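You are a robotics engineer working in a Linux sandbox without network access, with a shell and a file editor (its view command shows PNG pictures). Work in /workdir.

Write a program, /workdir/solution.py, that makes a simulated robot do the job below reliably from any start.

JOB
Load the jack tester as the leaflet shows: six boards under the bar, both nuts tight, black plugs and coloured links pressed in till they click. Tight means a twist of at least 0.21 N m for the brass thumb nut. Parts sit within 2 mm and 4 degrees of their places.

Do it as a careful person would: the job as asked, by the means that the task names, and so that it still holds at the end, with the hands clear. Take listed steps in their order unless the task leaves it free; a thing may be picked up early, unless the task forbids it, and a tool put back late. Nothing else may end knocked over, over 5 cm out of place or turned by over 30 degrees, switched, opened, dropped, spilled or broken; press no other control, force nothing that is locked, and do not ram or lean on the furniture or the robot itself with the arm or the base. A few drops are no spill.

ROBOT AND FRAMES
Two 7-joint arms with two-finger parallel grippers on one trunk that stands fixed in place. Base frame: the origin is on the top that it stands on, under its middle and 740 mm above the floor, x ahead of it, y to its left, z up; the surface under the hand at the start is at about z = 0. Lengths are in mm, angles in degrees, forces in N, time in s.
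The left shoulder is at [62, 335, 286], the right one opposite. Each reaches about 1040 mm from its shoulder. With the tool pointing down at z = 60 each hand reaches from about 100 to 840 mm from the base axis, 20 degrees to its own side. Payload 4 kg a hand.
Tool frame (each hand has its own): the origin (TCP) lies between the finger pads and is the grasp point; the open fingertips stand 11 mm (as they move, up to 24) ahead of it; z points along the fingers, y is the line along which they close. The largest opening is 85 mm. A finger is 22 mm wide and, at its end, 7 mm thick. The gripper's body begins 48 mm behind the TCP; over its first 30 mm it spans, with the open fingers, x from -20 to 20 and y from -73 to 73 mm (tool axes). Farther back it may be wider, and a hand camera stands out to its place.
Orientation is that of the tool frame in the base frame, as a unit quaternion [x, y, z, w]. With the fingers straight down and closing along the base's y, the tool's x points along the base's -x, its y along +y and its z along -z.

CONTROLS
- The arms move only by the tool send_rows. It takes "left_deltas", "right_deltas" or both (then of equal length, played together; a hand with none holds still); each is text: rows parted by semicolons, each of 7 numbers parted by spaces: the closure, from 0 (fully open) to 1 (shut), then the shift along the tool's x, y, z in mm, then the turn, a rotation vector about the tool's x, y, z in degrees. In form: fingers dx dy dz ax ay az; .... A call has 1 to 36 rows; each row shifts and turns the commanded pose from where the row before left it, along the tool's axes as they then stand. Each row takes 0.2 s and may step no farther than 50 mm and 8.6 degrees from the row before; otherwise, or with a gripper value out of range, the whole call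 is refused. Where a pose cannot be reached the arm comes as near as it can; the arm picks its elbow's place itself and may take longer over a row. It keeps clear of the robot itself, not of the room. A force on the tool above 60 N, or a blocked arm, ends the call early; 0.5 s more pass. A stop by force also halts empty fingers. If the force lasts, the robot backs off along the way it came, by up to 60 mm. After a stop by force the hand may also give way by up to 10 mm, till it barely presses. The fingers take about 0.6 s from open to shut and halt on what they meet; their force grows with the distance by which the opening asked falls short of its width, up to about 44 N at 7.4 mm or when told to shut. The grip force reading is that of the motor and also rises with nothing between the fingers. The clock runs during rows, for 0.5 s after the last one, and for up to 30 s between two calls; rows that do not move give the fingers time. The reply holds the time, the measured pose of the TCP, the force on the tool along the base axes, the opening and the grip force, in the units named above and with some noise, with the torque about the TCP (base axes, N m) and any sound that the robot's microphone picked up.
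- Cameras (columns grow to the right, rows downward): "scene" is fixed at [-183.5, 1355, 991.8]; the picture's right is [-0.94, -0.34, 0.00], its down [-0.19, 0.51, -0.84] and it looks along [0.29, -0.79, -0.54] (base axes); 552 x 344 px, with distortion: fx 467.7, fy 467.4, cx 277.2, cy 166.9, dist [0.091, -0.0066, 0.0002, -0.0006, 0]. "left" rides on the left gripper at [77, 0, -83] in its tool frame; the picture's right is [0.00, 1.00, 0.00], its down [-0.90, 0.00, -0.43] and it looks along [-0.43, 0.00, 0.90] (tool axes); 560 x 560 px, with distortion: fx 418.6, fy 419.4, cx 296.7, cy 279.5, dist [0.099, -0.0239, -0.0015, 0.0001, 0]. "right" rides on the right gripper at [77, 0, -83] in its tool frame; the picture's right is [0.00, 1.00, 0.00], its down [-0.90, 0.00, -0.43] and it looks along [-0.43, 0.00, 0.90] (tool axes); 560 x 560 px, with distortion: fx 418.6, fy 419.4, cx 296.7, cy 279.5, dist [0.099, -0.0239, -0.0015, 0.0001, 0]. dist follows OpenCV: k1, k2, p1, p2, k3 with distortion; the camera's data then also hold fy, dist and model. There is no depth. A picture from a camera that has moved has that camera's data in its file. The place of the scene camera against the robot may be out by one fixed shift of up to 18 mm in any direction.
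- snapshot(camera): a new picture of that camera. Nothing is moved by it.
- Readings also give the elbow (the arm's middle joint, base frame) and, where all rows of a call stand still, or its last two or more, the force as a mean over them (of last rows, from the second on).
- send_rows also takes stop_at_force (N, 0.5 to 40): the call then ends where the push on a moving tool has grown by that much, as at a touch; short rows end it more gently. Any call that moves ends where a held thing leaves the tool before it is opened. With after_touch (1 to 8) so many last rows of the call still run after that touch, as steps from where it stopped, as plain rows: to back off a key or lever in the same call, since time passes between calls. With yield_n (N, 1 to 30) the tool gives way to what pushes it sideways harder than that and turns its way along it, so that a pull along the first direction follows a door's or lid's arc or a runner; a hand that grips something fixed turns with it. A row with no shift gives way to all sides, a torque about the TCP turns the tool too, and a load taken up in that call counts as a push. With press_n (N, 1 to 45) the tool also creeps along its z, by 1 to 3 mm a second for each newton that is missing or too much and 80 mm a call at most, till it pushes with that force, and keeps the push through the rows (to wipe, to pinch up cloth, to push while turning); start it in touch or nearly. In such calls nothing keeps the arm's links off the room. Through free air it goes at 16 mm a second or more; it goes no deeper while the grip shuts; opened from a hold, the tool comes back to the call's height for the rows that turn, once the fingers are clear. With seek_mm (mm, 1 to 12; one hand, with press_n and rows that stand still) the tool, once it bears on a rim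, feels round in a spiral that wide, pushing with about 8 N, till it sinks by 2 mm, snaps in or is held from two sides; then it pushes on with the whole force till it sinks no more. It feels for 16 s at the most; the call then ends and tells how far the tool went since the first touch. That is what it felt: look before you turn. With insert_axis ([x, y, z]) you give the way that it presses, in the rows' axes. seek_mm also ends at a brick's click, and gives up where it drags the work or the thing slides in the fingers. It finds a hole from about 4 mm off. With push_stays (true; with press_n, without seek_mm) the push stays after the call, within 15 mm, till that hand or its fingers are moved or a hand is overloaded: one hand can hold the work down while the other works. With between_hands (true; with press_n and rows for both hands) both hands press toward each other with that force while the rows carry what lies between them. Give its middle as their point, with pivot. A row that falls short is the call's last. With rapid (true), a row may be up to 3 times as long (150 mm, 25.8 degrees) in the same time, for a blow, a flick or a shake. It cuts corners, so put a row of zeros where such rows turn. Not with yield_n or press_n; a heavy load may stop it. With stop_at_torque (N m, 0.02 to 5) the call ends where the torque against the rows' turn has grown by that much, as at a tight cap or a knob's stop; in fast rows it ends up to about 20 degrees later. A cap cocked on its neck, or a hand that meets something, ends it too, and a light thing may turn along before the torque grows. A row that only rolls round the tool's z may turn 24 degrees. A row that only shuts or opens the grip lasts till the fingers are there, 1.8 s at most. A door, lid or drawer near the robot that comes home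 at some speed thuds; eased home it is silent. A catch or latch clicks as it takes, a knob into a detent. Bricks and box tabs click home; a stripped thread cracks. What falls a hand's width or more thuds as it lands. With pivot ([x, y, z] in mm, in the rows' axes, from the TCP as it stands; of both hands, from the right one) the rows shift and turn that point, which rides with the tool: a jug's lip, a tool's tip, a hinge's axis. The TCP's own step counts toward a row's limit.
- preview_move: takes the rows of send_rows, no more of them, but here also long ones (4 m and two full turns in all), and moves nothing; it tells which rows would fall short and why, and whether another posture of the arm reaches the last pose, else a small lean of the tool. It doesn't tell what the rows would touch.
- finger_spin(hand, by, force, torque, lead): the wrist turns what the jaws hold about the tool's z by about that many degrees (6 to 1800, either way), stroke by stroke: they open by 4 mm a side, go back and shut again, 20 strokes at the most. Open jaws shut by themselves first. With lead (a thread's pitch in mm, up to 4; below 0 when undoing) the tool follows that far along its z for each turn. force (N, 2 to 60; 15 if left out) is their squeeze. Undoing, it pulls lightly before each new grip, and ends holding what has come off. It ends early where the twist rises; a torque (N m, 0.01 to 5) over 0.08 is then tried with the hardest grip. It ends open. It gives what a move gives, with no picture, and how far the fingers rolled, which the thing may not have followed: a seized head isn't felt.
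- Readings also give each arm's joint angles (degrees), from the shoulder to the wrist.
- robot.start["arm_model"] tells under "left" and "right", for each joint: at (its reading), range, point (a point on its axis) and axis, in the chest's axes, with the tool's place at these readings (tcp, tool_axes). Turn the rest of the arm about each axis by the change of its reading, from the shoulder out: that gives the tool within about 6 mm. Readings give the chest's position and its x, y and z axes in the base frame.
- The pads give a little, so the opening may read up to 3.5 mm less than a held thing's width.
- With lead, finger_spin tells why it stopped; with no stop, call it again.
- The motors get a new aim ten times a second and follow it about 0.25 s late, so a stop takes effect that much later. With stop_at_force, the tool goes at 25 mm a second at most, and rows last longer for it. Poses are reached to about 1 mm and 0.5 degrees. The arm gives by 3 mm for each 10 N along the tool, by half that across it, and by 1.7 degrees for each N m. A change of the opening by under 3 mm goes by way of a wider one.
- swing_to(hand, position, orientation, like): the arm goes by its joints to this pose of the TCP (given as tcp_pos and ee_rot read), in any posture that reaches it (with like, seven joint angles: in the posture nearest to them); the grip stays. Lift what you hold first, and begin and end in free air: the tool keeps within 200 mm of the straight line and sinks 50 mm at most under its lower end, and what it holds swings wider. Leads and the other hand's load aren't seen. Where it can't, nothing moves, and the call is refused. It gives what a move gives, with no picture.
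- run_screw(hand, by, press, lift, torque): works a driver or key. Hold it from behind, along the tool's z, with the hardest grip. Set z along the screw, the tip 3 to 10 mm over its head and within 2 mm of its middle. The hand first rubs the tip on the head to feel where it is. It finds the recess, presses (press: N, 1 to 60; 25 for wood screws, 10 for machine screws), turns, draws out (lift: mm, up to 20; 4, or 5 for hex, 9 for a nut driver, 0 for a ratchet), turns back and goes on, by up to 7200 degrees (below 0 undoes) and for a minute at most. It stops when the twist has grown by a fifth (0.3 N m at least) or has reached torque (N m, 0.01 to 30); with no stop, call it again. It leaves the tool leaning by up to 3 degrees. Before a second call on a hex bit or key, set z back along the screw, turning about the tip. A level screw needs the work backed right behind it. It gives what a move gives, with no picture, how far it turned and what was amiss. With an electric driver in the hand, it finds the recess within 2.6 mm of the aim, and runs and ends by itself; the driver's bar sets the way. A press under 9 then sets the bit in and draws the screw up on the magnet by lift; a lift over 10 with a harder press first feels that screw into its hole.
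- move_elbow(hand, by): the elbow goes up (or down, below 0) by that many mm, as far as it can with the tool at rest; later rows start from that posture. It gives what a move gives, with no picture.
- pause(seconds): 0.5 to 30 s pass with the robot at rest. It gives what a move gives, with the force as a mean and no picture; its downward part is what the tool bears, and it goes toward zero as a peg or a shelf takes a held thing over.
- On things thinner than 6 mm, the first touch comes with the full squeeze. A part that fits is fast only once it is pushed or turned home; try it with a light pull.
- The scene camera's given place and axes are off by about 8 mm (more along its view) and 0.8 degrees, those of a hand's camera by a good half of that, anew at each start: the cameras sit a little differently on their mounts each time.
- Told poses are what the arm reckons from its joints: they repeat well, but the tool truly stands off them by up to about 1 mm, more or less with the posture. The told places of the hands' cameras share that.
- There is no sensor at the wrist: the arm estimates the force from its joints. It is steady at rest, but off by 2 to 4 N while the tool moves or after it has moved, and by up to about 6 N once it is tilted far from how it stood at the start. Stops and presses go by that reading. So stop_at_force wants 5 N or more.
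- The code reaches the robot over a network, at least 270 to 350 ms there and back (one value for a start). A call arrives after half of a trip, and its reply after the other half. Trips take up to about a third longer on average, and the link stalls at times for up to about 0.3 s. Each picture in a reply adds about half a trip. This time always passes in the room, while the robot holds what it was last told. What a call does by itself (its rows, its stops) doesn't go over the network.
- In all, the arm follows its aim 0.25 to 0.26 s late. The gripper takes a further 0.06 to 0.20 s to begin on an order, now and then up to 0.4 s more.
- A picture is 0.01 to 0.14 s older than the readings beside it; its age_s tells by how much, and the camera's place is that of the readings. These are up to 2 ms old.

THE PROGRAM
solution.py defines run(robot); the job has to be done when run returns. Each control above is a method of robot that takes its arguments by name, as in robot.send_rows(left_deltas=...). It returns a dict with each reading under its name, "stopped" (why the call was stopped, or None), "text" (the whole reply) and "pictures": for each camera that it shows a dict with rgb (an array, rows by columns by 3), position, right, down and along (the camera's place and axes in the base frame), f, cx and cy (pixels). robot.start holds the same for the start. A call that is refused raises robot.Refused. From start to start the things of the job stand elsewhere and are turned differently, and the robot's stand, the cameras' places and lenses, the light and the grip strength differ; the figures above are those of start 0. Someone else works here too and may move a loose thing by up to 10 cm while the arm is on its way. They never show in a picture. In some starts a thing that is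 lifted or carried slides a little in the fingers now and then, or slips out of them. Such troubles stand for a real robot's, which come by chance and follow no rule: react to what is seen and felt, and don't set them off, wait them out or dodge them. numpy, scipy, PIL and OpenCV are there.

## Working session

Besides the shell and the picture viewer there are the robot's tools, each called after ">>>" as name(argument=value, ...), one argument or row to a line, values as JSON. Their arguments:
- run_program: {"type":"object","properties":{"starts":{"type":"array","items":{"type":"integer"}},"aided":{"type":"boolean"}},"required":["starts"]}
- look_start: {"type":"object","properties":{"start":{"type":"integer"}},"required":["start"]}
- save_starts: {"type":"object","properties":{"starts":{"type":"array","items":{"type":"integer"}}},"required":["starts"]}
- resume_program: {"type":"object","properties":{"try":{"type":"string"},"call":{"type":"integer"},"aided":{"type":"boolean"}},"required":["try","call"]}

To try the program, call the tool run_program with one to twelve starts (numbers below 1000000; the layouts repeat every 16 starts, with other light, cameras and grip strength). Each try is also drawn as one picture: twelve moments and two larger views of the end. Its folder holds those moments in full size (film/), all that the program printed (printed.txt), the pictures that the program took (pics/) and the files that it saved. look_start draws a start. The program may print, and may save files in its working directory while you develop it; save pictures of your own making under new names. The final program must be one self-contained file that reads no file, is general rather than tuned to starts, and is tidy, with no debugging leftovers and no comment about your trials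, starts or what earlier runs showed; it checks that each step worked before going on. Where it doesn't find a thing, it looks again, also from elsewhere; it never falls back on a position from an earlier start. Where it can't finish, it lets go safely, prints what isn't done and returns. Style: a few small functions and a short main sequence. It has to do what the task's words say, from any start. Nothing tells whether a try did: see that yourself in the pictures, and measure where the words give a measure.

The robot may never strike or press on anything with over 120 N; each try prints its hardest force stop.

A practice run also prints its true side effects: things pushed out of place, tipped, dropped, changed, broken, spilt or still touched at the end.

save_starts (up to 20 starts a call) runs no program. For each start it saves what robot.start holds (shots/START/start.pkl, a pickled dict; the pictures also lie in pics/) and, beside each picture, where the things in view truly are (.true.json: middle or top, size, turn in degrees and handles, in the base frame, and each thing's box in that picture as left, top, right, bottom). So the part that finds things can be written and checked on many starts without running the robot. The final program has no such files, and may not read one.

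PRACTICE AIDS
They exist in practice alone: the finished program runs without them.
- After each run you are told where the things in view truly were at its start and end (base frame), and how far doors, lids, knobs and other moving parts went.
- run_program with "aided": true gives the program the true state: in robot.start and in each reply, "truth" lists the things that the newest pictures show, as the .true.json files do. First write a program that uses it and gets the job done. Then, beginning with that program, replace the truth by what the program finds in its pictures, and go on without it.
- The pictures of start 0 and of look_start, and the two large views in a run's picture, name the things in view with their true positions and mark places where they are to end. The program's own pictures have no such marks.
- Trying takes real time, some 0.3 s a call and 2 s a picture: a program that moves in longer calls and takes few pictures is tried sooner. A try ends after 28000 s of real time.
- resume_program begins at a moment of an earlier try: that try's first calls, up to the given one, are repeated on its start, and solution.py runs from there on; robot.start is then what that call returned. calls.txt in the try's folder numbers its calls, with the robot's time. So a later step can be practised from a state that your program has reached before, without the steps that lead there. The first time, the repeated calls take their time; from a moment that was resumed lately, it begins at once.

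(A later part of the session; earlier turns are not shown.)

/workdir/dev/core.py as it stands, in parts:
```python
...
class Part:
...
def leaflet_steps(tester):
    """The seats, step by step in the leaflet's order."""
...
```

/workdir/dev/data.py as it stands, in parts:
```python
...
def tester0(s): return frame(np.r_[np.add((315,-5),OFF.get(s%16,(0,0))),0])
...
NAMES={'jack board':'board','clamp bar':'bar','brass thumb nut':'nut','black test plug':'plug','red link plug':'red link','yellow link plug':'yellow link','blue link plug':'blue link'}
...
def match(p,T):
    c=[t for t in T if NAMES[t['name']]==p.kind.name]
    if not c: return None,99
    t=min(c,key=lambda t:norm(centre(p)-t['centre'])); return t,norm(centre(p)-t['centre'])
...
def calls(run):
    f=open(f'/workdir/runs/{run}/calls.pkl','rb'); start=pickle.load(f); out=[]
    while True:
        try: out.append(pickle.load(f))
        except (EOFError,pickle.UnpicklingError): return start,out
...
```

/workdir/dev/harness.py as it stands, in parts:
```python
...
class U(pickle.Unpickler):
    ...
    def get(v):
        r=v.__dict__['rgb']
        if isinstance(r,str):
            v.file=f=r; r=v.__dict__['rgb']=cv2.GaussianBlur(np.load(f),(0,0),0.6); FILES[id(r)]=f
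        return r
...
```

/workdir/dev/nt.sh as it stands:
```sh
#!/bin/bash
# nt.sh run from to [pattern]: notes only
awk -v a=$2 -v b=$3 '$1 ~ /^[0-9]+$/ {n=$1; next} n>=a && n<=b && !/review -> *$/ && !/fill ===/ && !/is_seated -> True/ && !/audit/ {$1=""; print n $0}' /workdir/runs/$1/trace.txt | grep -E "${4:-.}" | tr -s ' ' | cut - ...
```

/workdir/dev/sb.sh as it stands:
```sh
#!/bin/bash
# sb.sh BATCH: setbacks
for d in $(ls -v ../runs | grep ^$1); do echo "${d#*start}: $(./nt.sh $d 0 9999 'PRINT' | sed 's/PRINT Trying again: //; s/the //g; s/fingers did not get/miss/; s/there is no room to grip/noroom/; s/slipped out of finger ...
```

>>> run_program(
  starts=[103,104,105,106,117,118,123,124,126,127,139,140],
  aided=true,
)

```text
start 103: the program ran to its end; ended at 2165 s after 843 calls; force stops 0; side effects: none; picture: runs/023_start103/film.png
truly, at the start (base frame, mm): jack board middle [376.0, 328.0, 13.0], turned -174.0 degrees; jack board middle [137.0, 103.0, 9.0], turned 173.0 degrees; jack board middle [152.0, 257.0, 9.0], turned 75.0 degrees; jack board middle [478.0, 269.0, 9.0], turned -160.0 degrees; jack board middle [408.0, 146.0, 9.0], turned -171.0 degrees; jack board middle [272.0, 203.0, 15.0], turned -143.0 degrees; clamp bar middle [455.0, -5.0, 21.0], turned -90.0 degrees; brass thumb nut middle [210.0, -202.0, 11.0], turned 175.0 degrees; brass thumb nut middle [180.0, -336.0, 8.0], turned 38.0 degrees; black test plug middle [496.0, -71.0, 7.0], turned 148.0 degrees; black test plug middle [131.0, -99.0, 7.0], turned -97.0 degrees; black test plug middle [500.0, -298.0, 7.0], turned -50.0 degrees; black test plug middle [383.0, -185.0, 7.0], turned -117.0 degrees; black test plug middle [161.0, 30.0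, 7.0], turned -109.0 degrees; black test plug middle [121.0, -231.0, 7.0], turned 111.0 degrees; red link plug middle [266.0, -356.0, 20.0], turned 117.0 degrees
truly, at the end (base frame, mm): jack board middle [289.0, 55.0, 45.0], turned -90.0 degrees; jack board middle [289.0, -65.0, 45.0], turned -90.0 degrees; jack board middle [289.0, -105.0, 45.0], turned -90.0 degrees; jack board middle [289.0, 15.0, 45.0], turned -90.0 degrees; jack board middle [289.0, -25.0, 45.0], turned -90.0 degrees; jack board middle [289.0, 95.0, 45.0], turned -90.0 degrees; clamp bar middle [297.0, -5.0, 50.0], turned -90.0 degrees; brass thumb nut middle [297.0, 137.0, 62.0], turned -93.0 degrees; brass thumb nut middle [297.0, -147.0, 62.0], turned 6.0 degrees; black test plug middle [297.0, -25.0, 62.0], turned 107.0 degrees; black test plug middle [297.0, 15.0, 62.0], turned 173.0 degrees; black test plug middle [297.0, 55.0, 62.0], turned -110.0 degrees; black test plug middle [298.0, -105.0, 62.0], turned -50.0 degrees; black test plug middle [297.0, -65.0, 62.0], turned -110.0 degrees; black test plug middle [297.0, 95.0, 62.0], turned 161.0 degrees; red link plug middle [360.0, 85.0, 43.0], turned -90.0 degrees
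The tester is loaded.
real 2244 s, cpu 82 s

start 104: the program ran to its end; ended at 2427 s after 899 calls; force stops 0; side effects: none; picture: runs/023_start104/film.png
truly, at the start (base frame, mm): jack board middle [211.0, -21.0, 9.0], turned 61.0 degrees; jack board middle [327.0, 144.0, 15.0], turned 179.0 degrees; jack board middle [242.0, 229.0, 13.0], turned 55.0 degrees; jack board middle [53.0, 172.0, 9.0], turned 63.0 degrees; jack board middle [123.0, 17.0, 9.0], turned 155.0 degrees; jack board middle [475.0, 151.0, 9.0], turned 24.0 degrees; clamp bar middle [455.0, -105.0, 21.0], turned -90.0 degrees; brass thumb nut middle [434.0, -411.0, 8.0], turned 61.0 degrees; brass thumb nut middle [202.0, -407.0, 8.0], turned 166.0 degrees; black test plug middle [161.0, -356.0, 7.0], turned -117.0 degrees; black test plug middle [517.0, -391.0, 7.0], turned 3.0 degrees; black test plug middle [277.0, -290.0, 6.0], turned 103.0 degrees; black test plug middle [348.0, -440.0, 7.0], turned 69.0 degrees; black test plug middle [279.0, -457.0, 7.0], turned -107.0 degrees; red link plug middle [444.0, -307.0, 7.0], turned -42.0 degrees; yellow link plug middle [210.0, -489.0, 20.0], turned 34.0 degrees
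truly, at the end (base frame, mm): jack board middle [289.0, -45.0, 45.0], turned -90.0 degrees; jack board middle [289.0, -5.0, 45.0], turned -90.0 degrees; jack board middle [289.0, -125.0, 45.0], turned -90.0 degrees; jack board middle [289.0, -165.0, 45.0], turned -90.0 degrees; jack board middle [289.0, -85.0, 45.0], turned -90.0 degrees; jack board middle [289.0, -205.0, 45.0], turned -90.0 degrees; clamp bar middle [297.0, -105.0, 50.0], turned -90.0 degrees; brass thumb nut middle [297.0, 37.0, 62.0], turned 114.0 degrees; brass thumb nut middle [297.0, -247.0, 62.0], turned -144.0 degrees; black test plug middle [297.0, -45.0, 62.0], turned -88.0 degrees; black test plug middle [297.0, -85.0, 62.0], turned -69.0 degrees; black test plug middle [297.0, -5.0, 62.0], turned -132.0 degrees; black test plug middle [297.0, -125.0, 62.0], turned 20.0 degrees; black test plug middle [297.0, -165.0, 62.0], turned -142.0 degrees; black test plug middle [298.0, -205.0, 62.0], turned -53.0 degrees; red link plug middle [360.0, -15.0, 43.0], turned 90.0 degrees
The tester is loaded.
real 2501 s, cpu 88 s

start 105: the program ran to its end; ended at 2243 s after 830 calls; force stops 0; side effects: none; picture: runs/023_start105/film.png
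truly, at the start (base frame, mm): jack board middle [292.0, 206.0, 15.0], turned 66.0 degrees; jack board middle [190.0, 293.0, 9.0], turned -65.0 degrees; jack board middle [165.0, -90.0, 9.0], turned 100.0 degrees; jack board middle [386.0, 223.0, 14.0], turned -150.0 degrees; clamp bar middle [463.0, 110.0, 15.0], turned 94.0 degrees; brass thumb nut middle [195.0, -143.0, 8.0], turned -85.0 degrees; brass thumb nut middle [456.0, -195.0, 13.0], turned -107.0 degrees; black test plug middle [376.0, -286.0, 18.0], turned 107.0 degrees; black test plug middle [108.0, -450.0, 7.0], turned -79.0 degrees; black test plug middle [540.0, -365.0, 7.0], turned -11.0 degrees; black test plug middle [584.0, -398.0, 7.0], turned 10.0 degrees; black test plug middle [479.0, -426.0, 7.0], turned 82.0 degrees; red link plug middle [151.0, -231.0, 20.0], turned -55.0 degrees; yellow link plug middle [198.0, -347.0, 7.0], turned 146.0 degrees; blue link plug middle [451.0, -283.0, 20.0], turned 82.0 degrees; black push rivet middle [370.0, -497.0, 12.0], turned -90.0 degrees
truly, at the end (base frame, mm): jack board middle [289.0, -5.0, 45.0], turned -90.0 degrees; jack board middle [289.0, -205.0, 45.0], turned -89.0 degrees; jack board middle [289.0, -125.0, 45.0], turned -90.0 degrees; jack board middle [289.0, -165.0, 45.0], turned -90.0 degrees; jack board middle [289.0, -45.0, 45.0], turned -90.0 degrees; jack board middle [289.0, -85.0, 45.0], turned -90.0 degrees; clamp bar middle [298.0, -105.0, 50.0], turned 90.0 degrees; brass thumb nut middle [297.0, -247.0, 62.0], turned -99.0 degrees; black test plug middle [297.0, -85.0, 62.0], turned 81.0 degrees; black test plug middle [297.0, -45.0, 62.0], turned -120.0 degrees; black test plug middle [297.0, -5.0, 62.0], turned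 -141.0 degrees; black test plug middle [297.0, -204.0, 62.0], turned 178.0 degrees; black test plug middle [297.0, -165.0, 62.0], turned 66.0 degrees; black test plug middle [297.0, -125.0, 62.0], turned -125.0 degrees; red link plug middle [360.0, -15.0, 43.0], turned 90.0 degrees; yellow link plug middle [360.0, -105.0, 43.0], turned 90.0 degrees
The tester is loaded.
real 2251 s, cpu 77 s

start 106: the program ran to its end; ended at 2266 s after 933 calls; force stops 0; side effects: none; picture: runs/023_start106/film.png
truly, at the start (base frame, mm): jack board middle [412.0, 406.0, 9.0], turned -52.0 degrees; jack board middle [228.0, 347.0, 9.0], turned -102.0 degrees; jack board middle [187.0, 23.0, 9.0], turned 130.0 degrees; jack board middle [511.0, 234.0, 9.0], turned -81.0 degrees; jack board middle [168.0, 108.0, 9.0], turned -19.0 degrees; clamp bar middle [455.0, -5.0, 21.0], turned -90.0 degrees; brass thumb nut middle [434.0, -357.0, 8.0], turned 34.0 degrees; brass thumb nut middle [295.0, -238.0, 25.0], turned -82.0 degrees; black test plug middle [255.0, -348.0, 6.0], turned -179.0 degrees; black test plug middle [186.0, -79.0, 7.0], turned -75.0 degrees; black test plug middle [354.0, -362.0, 6.0], turned 95.0 degrees; black test plug middle [348.0, -186.0, 18.0], turned 137.0 degrees; black test plug middle [217.0, -282.0, 24.0], turned 175.0 degrees; red link plug middle [163.0, -291.0, 20.0], turned -48.0 degrees; yellow link plug middle [437.0, -235.0, 20.0], turned -19.0 degrees; blue link plug middle [124.0, -119.0, 20.0], turned -100.0 degrees
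truly, at the end (base frame, mm): jack board middle [289.0, 95.0, 45.0], turned -90.0 degrees; jack board middle [289.0, -105.0, 45.0], turned -90.0 degrees; jack board middle [289.0, 55.0, 45.0], turned -90.0 degrees; jack board middle [289.0, -65.0, 45.0], turned -90.0 degrees; jack board middle [289.0, 15.0, 45.0], turned -90.0 degrees; jack board middle [289.0, -25.0, 45.0], turned -90.0 degrees; clamp bar middle [298.0, -5.0, 50.0], turned -90.0 degrees; brass thumb nut middle [297.0, 137.0, 62.0], turned 83.0 degrees; brass thumb nut middle [297.0, -147.0, 62.0], turned -99.0 degrees; black test plug middle [297.0, -65.0, 62.0], turned -23.0 degrees; black test plug middle [297.0, 55.0, 62.0], turned 154.0 degrees; black test plug middle [297.0, -105.0, 62.0], turned -116.0 degrees; black test plug middle [297.0, 15.0, 62.0], turned 142.0 degrees; black test plug middle [297.0, -25.0, 62.0], turned 173.0 degrees; black test plug middle [297.0, 95.0, 62.0], turned 175.0 degrees; red link plug middle [360.0, 85.0, 43.0], turned -90.0 degrees
The tester is loaded.
real 2373 s, cpu 90 s

start 117: the program ran to its end; ended at 2298 s after 891 calls; force stops 0; side effects: none; picture: runs/023_start117/film.png
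truly, at the start (base frame, mm): jack board middle [380.0, 382.0, 9.0], turned 58.0 degrees; jack board middle [364.0, 252.0, 15.0], turned -56.0 degrees; jack board middle [169.0, 397.0, 9.0], turned 2.0 degrees; jack board middle [476.0, 258.0, 9.0], turned 117.0 degrees; jack board middle [61.0, 182.0, 9.0], turned -141.0 degrees; clamp bar middle [455.0, -5.0, 21.0], turned -90.0 degrees; brass thumb nut middle [411.0, 53.0, 8.0], turned 94.0 degrees; brass thumb nut middle [435.0, -299.0, 8.0], turned -115.0 degrees; black test plug middle [161.0, -164.0, 7.0], turned 113.0 degrees; black test plug middle [491.0, -255.0, 7.0], turned 167.0 degrees; black test plug middle [225.0, -156.0, 7.0], turned 178.0 degrees; black test plug middle [330.0, -336.0, 7.0], turned 98.0 degrees; red link plug middle [198.0, -81.0, 20.0], turned 98.0 degrees; yellow link plug middle [325.0, -188.0, 20.0], turned -161.0 degrees; blue link plug middle [443.0, -230.0, 20.0], turned 93.0 degrees; leaflet middle [629.0, -5.0, 133.0], turned -90.0 degrees
truly, at the end (base frame, mm): jack board middle [289.0, -65.0, 45.0], turned -90.0 degrees; jack board middle [289.0, 15.0, 45.0], turned -90.0 degrees; jack board middle [289.0, 55.0, 45.0], turned -90.0 degrees; jack board middle [289.0, -105.0, 45.0], turned -90.0 degrees; jack board middle [289.0, 95.0, 45.0], turned -91.0 degrees; jack board middle [289.0, -25.0, 45.0], turned -90.0 degrees; clamp bar middle [298.0, -5.0, 50.0], turned -90.0 degrees; brass thumb nut middle [297.0, 137.0, 62.0], turned 69.0 degrees; brass thumb nut middle [297.0, -147.0, 62.0], turned 103.0 degrees; black test plug middle [297.0, 95.0, 62.0], turned 137.0 degrees; black test plug middle [297.0, -25.0, 62.0], turned 67.0 degrees; black test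 plug middle [297.0, 55.0, 62.0], turned 169.0 degrees; black test plug middle [297.0, -65.0, 62.0], turned -131.0 degrees; black test plug middle [297.0, 15.0, 62.0], turned 59.0 degrees; black test plug middle [297.0, -105.0, 62.0], turned -132.0 degrees; red link plug middle [360.0, 85.0, 43.0], turned 90.0 degrees
The tester is loaded.
real 2354 s, cpu 81 s

start 118: the program ran to its end; ended at 2216 s after 891 calls; force stops 0; side effects: none; picture: runs/023_start118/film.png
truly, at the start (base frame, mm): jack board middle [386.0, 369.0, 9.0], turned -6.0 degrees; jack board middle [303.0, 253.0, 15.0], turned -47.0 degrees; jack board middle [295.0, 356.0, 9.0], turned 29.0 degrees; jack board middle [86.0, 205.0, 9.0], turned 25.0 degrees; jack board middle [480.0, 223.0, 9.0], turned 153.0 degrees; jack board middle [473.0, 294.0, 9.0], turned 141.0 degrees; clamp bar middle [455.0, -5.0, 21.0], turned -90.0 degrees; brass thumb nut middle [205.0, -119.0, 8.0], turned -37.0 degrees; brass thumb nut middle [175.0, -316.0, 8.0], turned 176.0 degrees; black test plug middle [186.0, -399.0, 7.0], turned 96.0 degrees; black test plug middle [238.0, -190.0, 7.0], turned 91.0 degrees; black test plug middle [160.0, 68.0, 7.0], turned -111.0 degrees; black test plug middle [156.0, -269.0, 7.0], turned -110.0 degrees; black test plug middle [362.0, -336.0, 7.0], turned 96.0 degrees; black test plug middle [399.0, -134.0, 7.0], turned 167.0 degrees; red link plug middle [441.0, -246.0, 7.0], turned -150.0 degrees
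truly, at the end (base frame, mm): jack board middle [289.0, 96.0, 45.0], turned -90.0 degrees; jack board middle [289.0, -25.0, 45.0], turned -90.0 degrees; jack board middle [289.0, -105.0, 45.0], turned -90.0 degrees; jack board middle [289.0, -65.0, 45.0], turned -90.0 degrees; jack board middle [289.0, 55.0, 45.0], turned -90.0 degrees; jack board middle [289.0, 15.0, 45.0], turned -90.0 degrees; clamp bar middle [297.0, -5.0, 50.0], turned -90.0 degrees; brass thumb nut middle [297.0, 137.0, 62.0], turned -32.0 degrees; brass thumb nut middle [297.0, -147.0, 62.0], turned 152.0 degrees; black test plug middle [297.0, 96.0, 62.0], turned -130.0 degrees; black test plug middle [297.0, -105.0, 62.0], turned 40.0 degrees; black test plug middle [296.0, 55.0, 62.0], turned -102.0 degrees; black test plug middle [297.0, 15.0, 62.0], turned 108.0 degrees; black test plug middle [297.0, -25.0, 62.0], turned -105.0 degrees; black test plug middle [297.0, -65.0, 62.0], turned 131.0 degrees; red link plug middle [360.0, 85.0, 43.0], turned -90.0 degrees
The tester is loaded.
real 2335 s, cpu 95 s

start 123: the program ran to its end; ended at 2539 s after 915 calls; force stops 0; side effects: none; picture: runs/023_start123/film.png
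truly, at the start (base frame, mm): jack board middle [401.0, 620.0, 14.0], turned -72.0 degrees; jack board middle [329.0, 486.0, 14.0], turned -92.0 degrees; jack board middle [325.0, 697.0, 9.0], turned 152.0 degrees; jack board middle [182.0, 363.0, 9.0], turned 140.0 degrees; jack board middle [90.0, 646.0, 9.0], turned -130.0 degrees; clamp bar middle [485.0, 133.0, 7.0], turned -89.0 degrees; brass thumb nut middle [442.0, -60.0, 8.0], turned -80.0 degrees; brass thumb nut middle [175.0, -16.0, 8.0], turned -135.0 degrees; black test plug middle [225.0, 189.0, 7.0], turned -159.0 degrees; black test plug middle [260.0, -3.0, 25.0], turned 80.0 degrees; black test plug middle [278.0, 115.0, 7.0], turned 112.0 degrees; black test plug middle [104.0, 13.0, 7.0], turned 15.0 degrees; black test plug middle [442.0, 126.0, 6.0], turned 51.0 degrees; black test plug middle [414.0, 258.0, 8.0], turned 56.0 degrees; red link plug middle [194.0, 61.0, 7.0], turned 108.0 degrees; yellow link plug middle [155.0, 191.0, 20.0], turned -140.0 degrees
truly, at the end (base frame, mm): jack board middle [289.0, 315.0, 45.0], turned -90.0 degrees; jack board middle [289.0, 275.0, 45.0], turned -90.0 degrees; jack board middle [289.0, 395.0, 45.0], turned -90.0 degrees; jack board middle [289.0, 235.0, 45.0], turned -90.0 degrees; jack board middle [289.0, 355.0, 45.0], turned -90.0 degrees; jack board middle [289.0, 195.0, 45.0], turned -90.0 degrees; clamp bar middle [297.0, 295.0, 50.0], turned -90.0 degrees; brass thumb nut middle [297.0, 437.0, 62.0], turned -33.0 degrees; brass thumb nut middle [297.0, 153.0, 62.0], turned -114.0 degrees; black test plug middle [297.0, 235.0, 62.0], turned 58.0 degrees; black test plug middle [297.0, 395.0, 62.0], turned 169.0 degrees; black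 test plug middle [297.0, 195.0, 62.0], turned -158.0 degrees; black test plug middle [297.0, 275.0, 62.0], turned -168.0 degrees; black test plug middle [297.0, 315.0, 62.0], turned 136.0 degrees; black test plug middle [297.0, 355.0, 62.0], turned 148.0 degrees; red link plug middle [360.0, 385.0, 43.0], turned 90.0 degrees
The tester is loaded.
real 2737 s, cpu 93 s

start 124: the program ran to its end; ended at 2565 s after 1001 calls; force stops 0; side effects: none; picture: runs/023_start124/film.png
truly, at the start (base frame, mm): jack board middle [225.0, 93.0, 15.0], turned 105.0 degrees; jack board middle [108.0, 193.0, 9.0], turned -8.0 degrees; jack board middle [122.0, 58.0, 9.0], turned 33.0 degrees; jack board middle [25.0, -142.0, 9.0], turned -145.0 degrees; jack board middle [134.0, -56.0, 9.0], turned 33.0 degrees; jack board middle [439.0, 66.0, 9.0], turned -152.0 degrees; clamp bar middle [405.0, -155.0, 21.0], turned -90.0 degrees; brass thumb nut middle [447.0, -114.0, 8.0], turned 13.0 degrees; black test plug middle [402.0, -404.0, 7.0], turned 137.0 degrees; black test plug middle [143.0, -142.0, 7.0], turned 139.0 degrees; black test plug middle [437.0, -474.0, 7.0], turned -6.0 degrees; black test plug middle [443.0, -155.0, 7.0], turned -170.0 degrees; black test plug middle [-21.0, -316.0, 7.0], turned -148.0 degrees; black test plug middle [92.0, -530.0, 7.0], turned -19.0 degrees; red link plug middle [415.0, -351.0, 20.0], turned -53.0 degrees; yellow link plug middle [164.0, -189.0, 20.0], turned -170.0 degrees
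truly, at the end (base frame, mm): jack board middle [239.0, -55.0, 45.0], turned -90.0 degrees; jack board middle [239.0, -215.0, 45.0], turned -90.0 degrees; jack board middle [239.0, -175.0, 45.0], turned -90.0 degrees; jack board middle [239.0, -95.0, 45.0], turned -90.0 degrees; jack board middle [239.0, -135.0, 45.0], turned -90.0 degrees; jack board middle [239.0, -255.0, 45.0], turned -90.0 degrees; clamp bar middle [247.0, -154.0, 50.0], turned -90.0 degrees; brass thumb nut middle [247.0, -297.0, 62.0], turned -150.0 degrees; brass thumb nut middle [247.0, -13.0, 62.0], turned 21.0 degrees; black test plug middle [247.0, -135.0, 62.0], turned -145.0 degrees; black test plug middle [247.0, -95.0, 62.0], turned -43.0 degrees; black test plug middle [247.0, -55.0, 62.0], turned -113.0 degrees; black test plug middle [247.0, -215.0, 62.0], turned -150.0 degrees; black test plug middle [247.0, -255.0, 62.0], turned 22.0 degrees; black test plug middle [247.0, -175.0, 62.0], turned -131.0 degrees; red link plug middle [310.0, -65.0, 43.0], turned -90.0 degrees
The tester is loaded.
real 2683 s, cpu 111 s

start 126: the program ran to its end; ended at 2200 s after 800 calls; force stops 0; side effects: none; picture: runs/023_start126/film.png
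truly, at the start (base frame, mm): jack board middle [172.0, 901.0, 9.0], turned 77.0 degrees; jack board middle [126.0, 660.0, 9.0], turned -70.0 degrees; jack board middle [438.0, 887.0, 9.0], turned -175.0 degrees; jack board middle [140.0, 725.0, 9.0], turned 116.0 degrees; jack board middle [464.0, 735.0, 9.0], turned 0.0 degrees; jack board middle [295.0, 750.0, 15.0], turned -14.0 degrees; clamp bar middle [455.0, 495.0, 21.0], turned -90.0 degrees; brass thumb nut middle [209.0, 219.0, 11.0], turned -16.0 degrees; brass thumb nut middle [267.0, 159.0, 8.0], turned -113.0 degrees; black test plug middle [164.0, 559.0, 7.0], turned 84.0 degrees; black test plug middle [462.0, 251.0, 7.0], turned -62.0 degrees; black test plug middle [443.0, 122.0, 7.0], turned -63.0 degrees; black test plug middle [320.0, 197.0, 25.0], turned -100.0 degrees; red link plug middle [105.0, 439.0, 20.0], turned -158.0 degrees; yellow link plug middle [128.0, 251.0, 20.0], turned -103.0 degrees; blue link plug middle [404.0, 488.0, 20.0], turned 63.0 degrees
truly, at the end (base frame, mm): jack board middle [289.0, 435.0, 45.0], turned -90.0 degrees; jack board middle [289.0, 475.0, 45.0], turned -90.0 degrees; jack board middle [289.0, 395.0, 45.0], turned -90.0 degrees; jack board middle [289.0, 516.0, 45.0], turned -90.0 degrees; jack board middle [289.0, 596.0, 45.0], turned -90.0 degrees; jack board middle [289.0, 555.0, 45.0], turned -90.0 degrees; clamp bar middle [297.0, 496.0, 50.0], turned -90.0 degrees; brass thumb nut middle [297.0, 353.0, 62.0], turned 23.0 degrees; brass thumb nut middle [297.0, 637.0, 62.0], turned -37.0 degrees; black test plug middle [297.0, 475.0, 62.0], turned -119.0 degrees; black test plug middle [297.0, 436.0, 62.0], turned 172.0 degrees; black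 test plug middle [297.0, 555.0, 62.0], turned -178.0 degrees; black test plug middle [297.0, 395.0, 62.0], turned -73.0 degrees; black test plug middle [297.0, 516.0, 63.0], turned -167.0 degrees; black test plug middle [297.0, 595.0, 62.0], turned -49.0 degrees; red link plug middle [360.0, 585.0, 43.0], turned -90.0 degrees
The tester is loaded.
real 2312 s, cpu 79 s

start 127: the program ran to its end; ended at 2340 s after 914 calls; force stops 0; side effects: none; picture: runs/023_start127/film.png
truly, at the start (base frame, mm): jack board middle [164.0, 431.0, 9.0], turned -41.0 degrees; jack board middle [286.0, 291.0, 15.0], turned 17.0 degrees; jack board middle [86.0, 242.0, 9.0], turned -113.0 degrees; jack board middle [377.0, 296.0, 15.0], turned 15.0 degrees; jack board middle [284.0, 358.0, 15.0], turned 26.0 degrees; jack board middle [456.0, 319.0, 9.0], turned 30.0 degrees; clamp bar middle [455.0, 95.0, 21.0], turned -90.0 degrees; brass thumb nut middle [432.0, -198.0, 11.0], turned -82.0 degrees; brass thumb nut middle [241.0, -250.0, 8.0], turned -117.0 degrees; black test plug middle [443.0, -100.0, 7.0], turned -109.0 degrees; black test plug middle [122.0, -253.0, 7.0], turned 97.0 degrees; black test plug middle [124.0, 13.0, 7.0], turned -77.0 degrees; black test plug middle [190.0, 140.0, 7.0], turned -23.0 degrees; black test plug middle [199.0, -171.0, 7.0], turned -16.0 degrees; black test plug middle [190.0, 20.0, 7.0], turned -5.0 degrees; red link plug middle [126.0, -172.0, 20.0], turned 150.0 degrees
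truly, at the end (base frame, mm): jack board middle [289.0, -5.0, 45.0], turned -90.0 degrees; jack board middle [289.0, 35.0, 45.0], turned -90.0 degrees; jack board middle [289.0, 76.0, 45.0], turned -90.0 degrees; jack board middle [289.0, 155.0, 45.0], turned -90.0 degrees; jack board middle [289.0, 115.0, 45.0], turned -91.0 degrees; jack board middle [289.0, 196.0, 45.0], turned -90.0 degrees; clamp bar middle [297.0, 95.0, 50.0], turned -90.0 degrees; brass thumb nut middle [297.0, -47.0, 62.0], turned -65.0 degrees; brass thumb nut middle [297.0, 237.0, 62.0], turned -98.0 degrees; black test plug middle [297.0, 75.0, 62.0], turned -107.0 degrees; black test plug middle [297.0, 115.0, 62.0], turned 176.0 degrees; black test plug middle [297.0, 35.0, 62.0], turned 126.0 degrees; black test plug middle [297.0, 196.0, 62.0], turned 109.0 degrees; black test plug middle [297.0, -5.0, 62.0], turned -47.0 degrees; black test plug middle [297.0, 155.0, 62.0], turned -179.0 degrees; red link plug middle [360.0, 185.0, 43.0], turned -90.0 degrees
The tester is loaded.
real 2465 s, cpu 104 s

start 139: the program ran to its end; ended at 2810 s after 1035 calls; force stops 0; side effects: none; picture: runs/023_start139/film.png
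truly, at the start (base frame, mm): jack board middle [401.0, 620.0, 14.0], turned -72.0 degrees; jack board middle [329.0, 486.0, 14.0], turned -92.0 degrees; jack board middle [325.0, 697.0, 9.0], turned 152.0 degrees; jack board middle [182.0, 363.0, 9.0], turned 140.0 degrees; jack board middle [90.0, 646.0, 9.0], turned -130.0 degrees; jack board middle [111.0, 488.0, 9.0], turned -101.0 degrees; clamp bar middle [485.0, 133.0, 7.0], turned -89.0 degrees; brass thumb nut middle [442.0, -60.0, 8.0], turned -80.0 degrees; brass thumb nut middle [175.0, -16.0, 8.0], turned -135.0 degrees; black test plug middle [260.0, -3.0, 25.0], turned 80.0 degrees; black test plug middle [278.0, 115.0, 7.0], turned 112.0 degrees; black test plug middle [104.0, 13.0, 7.0], turned 15.0 degrees; black test plug middle [442.0, 126.0, 6.0], turned 51.0 degrees; black test plug middle [414.0, 258.0, 8.0], turned 56.0 degrees; red link plug middle [194.0, 61.0, 7.0], turned 108.0 degrees; yellow link plug middle [155.0, 191.0, 20.0], turned -140.0 degrees
truly, at the end (base frame, mm): jack board middle [289.0, 315.0, 45.0], turned -90.0 degrees; jack board middle [289.0, 275.0, 45.0], turned -89.0 degrees; jack board middle [289.0, 395.0, 45.0], turned -90.0 degrees; jack board middle [289.0, 235.0, 45.0], turned -90.0 degrees; jack board middle [289.0, 355.0, 45.0], turned -90.0 degrees; jack board middle [289.0, 195.0, 45.0], turned -90.0 degrees; clamp bar middle [296.0, 295.0, 50.0], turned -90.0 degrees; brass thumb nut middle [297.0, 153.0, 62.0], turned 59.0 degrees; brass thumb nut middle [297.0, 437.0, 62.0], turned -51.0 degrees; black test plug middle [297.0, 196.0, 62.0], turned -125.0 degrees; black test plug middle [297.0, 395.0, 62.0], turned 133.0 degrees; black test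 plug middle [297.0, 236.0, 62.0], turned -139.0 degrees; black test plug middle [297.0, 275.0, 62.0], turned -175.0 degrees; black test plug middle [297.0, 315.0, 62.0], turned 123.0 degrees; black test plug middle [297.0, 355.0, 62.0], turned 153.0 degrees; red link plug middle [360.0, 385.0, 43.0], turned 90.0 degrees
The tester is loaded.
real 3047 s, cpu 97 s

start 140: the program ran to its end; ended at 2347 s after 909 calls; force stops 0; side effects: none; picture: runs/023_start140/film.png
truly, at the start (base frame, mm): jack board middle [225.0, 93.0, 15.0], turned 105.0 degrees; jack board middle [108.0, 193.0, 9.0], turned -8.0 degrees; jack board middle [122.0, 58.0, 9.0], turned 33.0 degrees; jack board middle [25.0, -142.0, 9.0], turned -145.0 degrees; jack board middle [134.0, -56.0, 9.0], turned 33.0 degrees; jack board middle [439.0, 66.0, 9.0], turned -152.0 degrees; clamp bar middle [405.0, -155.0, 21.0], turned -90.0 degrees; brass thumb nut middle [149.0, -375.0, 8.0], turned -106.0 degrees; brass thumb nut middle [447.0, -114.0, 8.0], turned 13.0 degrees; black test plug middle [402.0, -404.0, 7.0], turned 137.0 degrees; black test plug middle [143.0, -142.0, 7.0], turned 139.0 degrees; black test plug middle [437.0, -474.0, 7.0], turned -6.0 degrees; black test plug middle [443.0, -155.0, 7.0], turned -170.0 degrees; black test plug middle [-21.0, -316.0, 7.0], turned -148.0 degrees; red link plug middle [415.0, -351.0, 20.0], turned -53.0 degrees; yellow link plug middle [164.0, -189.0, 20.0], turned -170.0 degrees
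truly, at the end (base frame, mm): jack board middle [239.0, -55.0, 45.0], turned -90.0 degrees; jack board middle [239.0, -255.0, 45.0], turned -90.0 degrees; jack board middle [239.0, -95.0, 45.0], turned -90.0 degrees; jack board middle [239.0, -175.0, 45.0], turned -90.0 degrees; jack board middle [239.0, -135.0, 45.0], turned -90.0 degrees; jack board middle [239.0, -215.0, 45.0], turned -90.0 degrees; clamp bar middle [247.0, -154.0, 50.0], turned -90.0 degrees; brass thumb nut middle [247.0, -297.0, 62.0], turned -151.0 degrees; brass thumb nut middle [247.0, -13.0, 62.0], turned -18.0 degrees; black test plug middle [247.0, -175.0, 62.0], turned -100.0 degrees; black test plug middle [247.0, -135.0, 62.0], turned -52.0 degrees; black test plug middle [247.0, -55.0, 62.0], turned -120.0 degrees; black test plug middle [247.0, -215.0, 62.0], turned -107.0 degrees; black test plug middle [248.0, -255.0, 62.0], turned -72.0 degrees; black test plug middle [247.0, -95.0, 62.0], turned -137.0 degrees; red link plug middle [310.0, -65.0, 43.0], turned -90.0 degrees
The tester is loaded.
real 2470 s, cpu 95 s
```

```bash
cd /workdir/dev; cp -r src ../keep/src_023; cp core.py ../keep/solution_023.py; ./sb.sh 023 | cut -c1-420; python3 picks.py 023 | cut -c1-130; grep -h "# shove" ../runs/023_*/trace.txt | grep -- "-> True" | cut -c1-100
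cat > endtruth.py <<'E'
"""truth of the last pictures of aided harness runs, against the seats"""
from data import *
for d in sorted(glob.glob(f'/workdir/runs/{sys.argv[1]}_*')):
    run=os.path.basename(d); s=int(run[9:]); _,cs=calls(run)
    T=[t for n,k,r in [c for c in cs if c[0]=='snapshot'][-3:] for t in r['truth'] if t['name'] in NAMES]; worst=0; miss=[]
    for seat in sum(leaflet_steps(tester0(s)),[]):
        t,e=match(Part(seat.kind,seat.poses[0]),T)
        if e>2: miss.append((seat.kind.name,round(e,1)))
        else: worst=max(worst,e)
    print(s,f'worst {worst:.1f}',miss,'snaps',sum(1 for c in cs if isinstance(c[2],dict) and c[2].get('heard')=='snap'),{c[2].get('heard') for c in cs if isinstance(c[2],dict)}-{None,'snap'})
E
python3 endtruth.py 023
```

```text
103:  | 833  loaded.
104:  | 115 miss board. | 229 no board gone. | 894  loaded.
105:  | 211 miss board. | 226 no board gone. | 825  loaded.
106:  | 508 right arm did not arrive: None.+ | 594 no plug gone. | 876  loaded.
117:  | 887  loaded.
118:  | 819 miss red link. | 887  loaded.
123:  | 375 miss nut. | 383 no nut gone. | 912  loaded.
124:  | 51 miss board. | 69 board SLIP. | 237 no board gone. | 495 plug SLIP. | 507 no plug gone.++ | 994  loaded.
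126:  | 794  loaded.
127:  | 781 blue link did not go in. | 899  loaded.
139:  | 306 nut SLIP. | 318 no nut gone. | 412 nut did not go in.+ | 1032  loaded.
140:  | 687 no plug gone. | 737 there is no way to put plug down. | 904  loaded.
104:106 board[160,256,0]t0s0.85 w11 gap21 tilt0 short-0.1 gap0.0 dz0.2 
105:195 board[-125,399,0]t0s0.84 w11 gap21 tilt0 short0.3 gap0.0 dz0.3 
118:810 redlink[125,-241,7]t90s0.79 w39 gap59 tilt0 skew[ 0 24 ] short0.1 gap46.4 dz0.3 
123:363 nut[-140,-310,8]t1s0.90 w28 gap38 tilt1 short0.2 gap0.0 dz0.1 
124:41 board[174,220,0]t0s0.77 w11 gap21 tilt0 short0.1 gap0.0 dz0.2 
124:60 board[-40,249,6]t0s0.88 w11 gap21 tilt0 short-0.4 gap10.8 dz0.2 board slipped out of t
124:483 plug[-174,-376,6]t90s0.72 w13 gap23 tilt30 short0.4 gap12.7 dz0.0 plug slipped out of th
139:293 nut[127,-355,8]t0s0.87 w28 gap38 tilt0 short0.0 gap28.1 dz0.0 nut slipped out of the
140:717 plug[-287,-161,6]t90s0.73 w13 gap23 tilt30 short0.3 gap12.8 dz0.1       # PRINT Trying a
      # shove -> True redlink[144,-173,7]t90s0.78
      # shove -> True plug[193,-57,7]t91s0.81
103 worst 1.1 [('blue link', 99), ('yellow link', 99)] snaps 9 set()
104 worst 1.1 [('blue link', 99), ('yellow link', 99)] snaps 9 set()
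105 worst 1.1 [('blue link', 99), ('yellow link', 99)] snaps 9 set()
106 worst 1.0 [('blue link', 99), ('yellow link', 99)] snaps 9 set()
117 worst 1.0 [('blue link', 99), ('yellow link', 99)] snaps 9 set()
118 worst 1.1 [('blue link', 99), ('yellow link', 99)] snaps 9 set()
123 worst 0.5 [('blue link', 99), ('yellow link', 99)] snaps 9 set()
124 worst 1.0 [('blue link', 99), ('yellow link', 99)] snaps 9 set()
126 worst 1.1 [('blue link', 99), ('yellow link', 99)] snaps 9 set()
127 worst 1.1 [('blue link', 99), ('yellow link', 99)] snaps 9 set()
139 worst 1.1 [('blue link', 99), ('yellow link', 99)] snaps 9 set()
140 worst 1.1 [('blue link', 99), ('yellow link', 99)] snaps 9 set()
```

```bash
cd /workdir/dev; cat nt.sh tr.sh; echo 106; ./tr.sh 023_start106 505 510 210;  ./nt.sh 023_start106 490 600 | cut -c1-150; echo 127; ./nt.sh 023_start127 725 800 | cut -c1-150
```

```text
#!/bin/bash
# nt.sh run from to [pattern]: notes only
awk -v a=$2 -v b=$3 '$1 ~ /^[0-9]+$/ {n=$1; next} n>=a && n<=b && !/review -> *$/ && !/fill ===/ && !/is_seated -> True/ && !/audit/ {$1=""; print n $0}' /workdir/runs/$1/trace.txt | grep -E "${4:-.}" | tr -s ' ' | cut -c1-${5:-150}
#!/bin/bash
# tr.sh run from to : compact trace between call numbers
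awk -v a=$2 -v b=$3 '$1 ~ /^[0-9]+$/ {n=$1} n>=a && n<=b' /workdir/runs/$1/trace.txt | sed -E 's/ \[[0-9]+\+[0-9.]+\]//; s/ q=\[[^]]*\]//; s/send_ //; s/ t=[0-9.]+//; s/\{.stop_at_force.: ([0-9.]+)\}/SF\1/; s/stopped in row ([0-9]+) \([a-z]+ hand\)/STOP\1/; s/; the commanded pose is now the measured one//' | sed -E "s/: the force on the tool changed by as much as was asked; the commanded pose now lies on the row.s line,as far along as the tool got//" | cut -c1-${4:-260}
106
505 r n=4  p=[437.3,-2.3,259.5] F=[-1.5,-1.5,-0.6] gap=85.2/0.1 
swing_to REFUSED it found no way there; nothing moved
swing_to REFUSED it found no way there; nothing moved
506 r n=8  p=[484.3,-112.5,270.0] F=[-1.6,0.8,2.2] gap=85.2/0.1 
507 r n=7  p=[499.5,-227.8,279.1] F=[0.0,1.5,0.4] gap=85.2/0.0 
swing_to REFUSED it found no way there; nothing moved
508 r n=7  p=[485.5,-330.6,286.2] F=[0.1,0.7,-0.2] gap=85.2/0.0 right hand out of reach,approached as far as the arm can: row 6 (row 6: the arm would meet the other arm; short by 10.0 mm and 1.0 degrees)
      # PRINT Trying again: the right arm did not arrive: None.
      # fill === plug y=-20
swing_to REFUSED it found no way there; nothing moved
swing_to REFUSED it found no way there; nothing moved
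509 r n=5  p=[485.6,-330.7,286.3] F=[0.4,1.9,0.2] gap=85.2/0.1 right hand out of reach,approached as far as the arm can: row 1 (row 1: the arm would meet the other arm; short by 20.0 mm and 2.0 degrees)
      # PRINT Trying again: the right arm did not arrive: None.
swing_to REFUSED it found no way there; nothing moved
swing_to REFUSED it found no way there; nothing moved
510 r n=5  p=[485.6,-330.7,286.3] F=[1.3,1.7,0.2] gap=85.2/0.1 right hand out of reach,approached as far as the arm can: row 1 (row 1: the arm would meet the other arm; short by 20.0 mm and 2.0 degrees)
swing_to REFUSED it found no way there; nothing moved
swing_to REFUSED it found no way there; nothing moved
492 measure_load -> plug lean60 nv2 s0.79 [ 0.2 -0.2 0.4 0. -0.1 -0. ]
498 lower -> [-0.3 -0.2 7.3 -0.2 -0.2 0.1]
499 click_in -> True [-0.2 -0.3 -0.2 0.5 -1.2 0.3]
505 REFUSED it found no way there; nothing moved
505 REFUSED it found no way there; nothing moved
507 REFUSED it found no way there; nothing moved
508 PRINT Trying again: the right arm did not arrive: None.
508 REFUSED it found no way there; nothing moved
508 REFUSED it found no way there; nothing moved
509 PRINT Trying again: the right arm did not arrive: None.
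509 REFUSED it found no way there; nothing moved
509 REFUSED it found no way there; nothing moved
510 REFUSED it found no way there; nothing moved
510 REFUSED it found no way there; nothing moved
511 REFUSED it found no way there; nothing moved
511 REFUSED it found no way there; nothing moved
512 REFUSED it found no way there; nothing moved
512 REFUSED it found no way there; nothing moved
513 REFUSED it found no way there; nothing moved
513 REFUSED it found no way there; nothing moved
514 REFUSED it found no way there; nothing moved
514 REFUSED it found no way there; nothing moved
515 REFUSED it found no way there; nothing moved
515 REFUSED it found no way there; nothing moved
516 REFUSED it found no way there; nothing moved
516 REFUSED it found no way there; nothing moved
517 REFUSED it found no way there; nothing moved
517 REFUSED it found no way there; nothing moved
518 REFUSED it found no way there; nothing moved
518 REFUSED it found no way there; nothing moved
519 REFUSED it found no way there; nothing moved
519 REFUSED it found no way there; nothing moved
520 REFUSED it found no way there; nothing moved
520 REFUSED it found no way there; nothing moved
521 REFUSED it found no way there; nothing moved
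521 REFUSED it found no way there; nothing moved
522 REFUSED it found no way there; nothing moved
522 REFUSED it found no way there; nothing moved
523 REFUSED it found no way there; nothing moved
523 REFUSED it found no way there; nothing moved
524 REFUSED it found no way there; nothing moved
524 REFUSED it found no way there; nothing moved
525 REFUSED it found no way there; nothing moved
525 REFUSED it found no way there; nothing moved
526 REFUSED it found no way there; nothing moved
526 REFUSED it found no way there; nothing moved
527 REFUSED it found no way there; nothing moved
527 REFUSED it found no way there; nothing moved
528 REFUSED it found no way there; nothing moved
528 REFUSED it found no way there; nothing moved
529 REFUSED it found no way there; nothing moved
529 REFUSED it found no way there; nothing moved
530 REFUSED it found no way there; nothing moved
530 REFUSED it found no way there; nothing moved
531 REFUSED it found no way there; nothing moved
531 REFUSED it found no way there; nothing moved
586 review -> -yellowlink[121,-231,27]t2s0.79 +yellowlink[121,-231,20]t0s0.91 +plug[-23,-148,34]t66s0.59 +plug[32,-182,19]t36s0.57
594 PRINT Trying again: no plug is where one was expected.
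598 take plug[32,-181,19]t37s0.72
598 take_hold right w13 gap23 cost2.3 tilt7 skew[0. 0.] at[ 347.7 -184.8 41.1]
127
729 take bluelink[-168,-21,21]t1s0.84
729 take_hold right w13 gap23 cost0.6 tilt1 skew[0. 0.] at[147.5 74.9 44.9]
749 measure_load -> blue link lean0 nv2 s0.60 [-0.7 0. 0.1 0. -6.9 0. ]
753 lower -> [ 0.5 -0. 17.6 -0.1 -0.1 -0.2]
754 click_in -> False [-0.3 -2.5 5.9 -0.1 -0.2 -0. ]
760 measure_load -> blue link lean7 nv2 s0.58 [ 0. 0. 0.1 0. -0.1 0. ]
766 lower -> [-0.2 0.1 17.5 -0.2 0.2 -0.1]
767 click_in -> False [ 0.1 -2.4 6.7 0.1 0.4 0. ]
773 measure_load -> blue link lean7 nv2 s0.63 [ 0. 0. 0. 0. -0.1 0. ]
778 lower -> [ 0.4 -0.2 17.6 0. 0.3 -0.1]
779 click_in -> False [ 0.2 -2.5 6.1 -0.3 -0.2 -0. ]
781 PRINT Trying again: the blue link did not go in.
781 lay_down
790 shove bluelink[183,-220,20]t0s0.92
790 shove -> False bluelink[183,-220,20]t0s0.92
790 take bluelink[183,-220,20]t0s0.92
790 take_hold left w13 gap23 cost1.0 tilt0 skew[0. 0.] at[ 497.6 -125.3 43.8]
```

```bash
cd /workdir/dev; echo 139; ./nt.sh 023_start139 355 450 | cut -c1-150; echo 140;  ./nt.sh 023_start140 660 770 | cut -c1-150; ./tr.sh 023_start140 735 742 190
```

```text
139
362 take nut[90,93,3]t8s0.75
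362 take_hold left w28 gap32 cost4.9 tilt8 skew[0. 0.] at[406.2 385. 28.2]
378 measure_load -> nut lean0 nv2 s0.49 [-0.1 0. -0.1 0. 0. -0. ]
386 lower -> [ 0.3 0.4 -1.8 0.1 -0.3 0.2]
392 measure_load -> nut lean1 nv2 s0.47 [-0.1 0. -0.1 0. 0.2 -0. ]
400 lower -> [ 0.7 0.3 -2.3 -0. 0. -0. ]
406 measure_load -> nut lean0 nv2 s0.51 [-0. 0. -0. 0. 0. -0.]
410 lower -> [ 0.3 0.5 -2.1 -0.1 -0.3 0.1]
412 PRINT Trying again: the nut did not go in.
412 lay_down
422 take nut[180,-279,3]t6s0.76
422 take_hold left w28 gap38 cost0.8 tilt6 skew[0. 0.] at[495.1 18.1 26. ]
437 measure_load -> nut lean0 nv2 s0.49 [-0.1 0. -0.1 0. -0.2 -0. ]
443 lower -> [ 0.4 -0.1 -2.2 0. -0. 0.2]
449 measure_load -> nut lean0 nv2 s0.52 [ 0.1 0. -0. 0. -0.2 -0. ]
140
679 review -> +plug[151,121,9]t87s0.53
683 review -> -plug[151,121,9]t87s0.00
687 PRINT Trying again: no plug is where one was expected.
709 review -> +plug[-287,-160,7]t90s0.83
717 take plug[-287,-161,6]t90s0.73
717 take_hold left w13 gap23 cost5.3 tilt30 skew[0. 0.] at[ -30.5 -300.8 27.8]
737 PRINT Trying again: there is no way to put the plug down.
737 lay_down
738 REFUSED it found no way there; nothing moved
750 shove plug[-140,40,7]t90s0.74
750 shove -> False plug[-140,40,7]t90s0.74
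750 take plug[-140,40,7]t90s0.74
750 take_hold left w13 gap23 cost5.1 tilt30 skew[0. 0.] at[ 135.1 -128. 27.8]
765 measure_load -> plug lean60 nv2 s0.67 [-0.4 -0.2 -0.8 0. 0.8 0.1]
735 l n=1  p=[-30.4,-300.4,28.2] F=[-1.6,0.4,-0.8] gap=12.8/41.9 
736 l n=7 SF25 p=[-29.9,-300.3,53.0] F=[-0.7,-1.0,0.4] gap=12.8/42.2 
737 l n=4  p=[-30.7,-300.5,83.3] F=[-1.2,-1.4,-0.4] gap=12.8/41.8 
      # PRINT Trying again: there is no way to put the plug down.
      # lay_down 
738 swing l  p=[-175.6,-447.6,347.8] F=[-0.4,1.6,0.6] gap=12.8/41.6 
swing_to REFUSED it found no way there; nothing moved
739 swing l  p=[-172.6,-427.1,499.7] F=[-1.2,1.4,0.9] gap=12.8/41.4 
740 swing l  p=[-223.2,-340.1,755.6] F=[-1.8,3.1,-0.7] gap=12.8/42.1 
741 swing l  p=[108.4,152.8,392.9] F=[-0.6,-1.1,0.1] gap=12.8/41.3 
742 swing l  p=[134.7,-128.4,72.6] F=[-1.2,-0.7,-0.1] gap=12.8/42.4 
```

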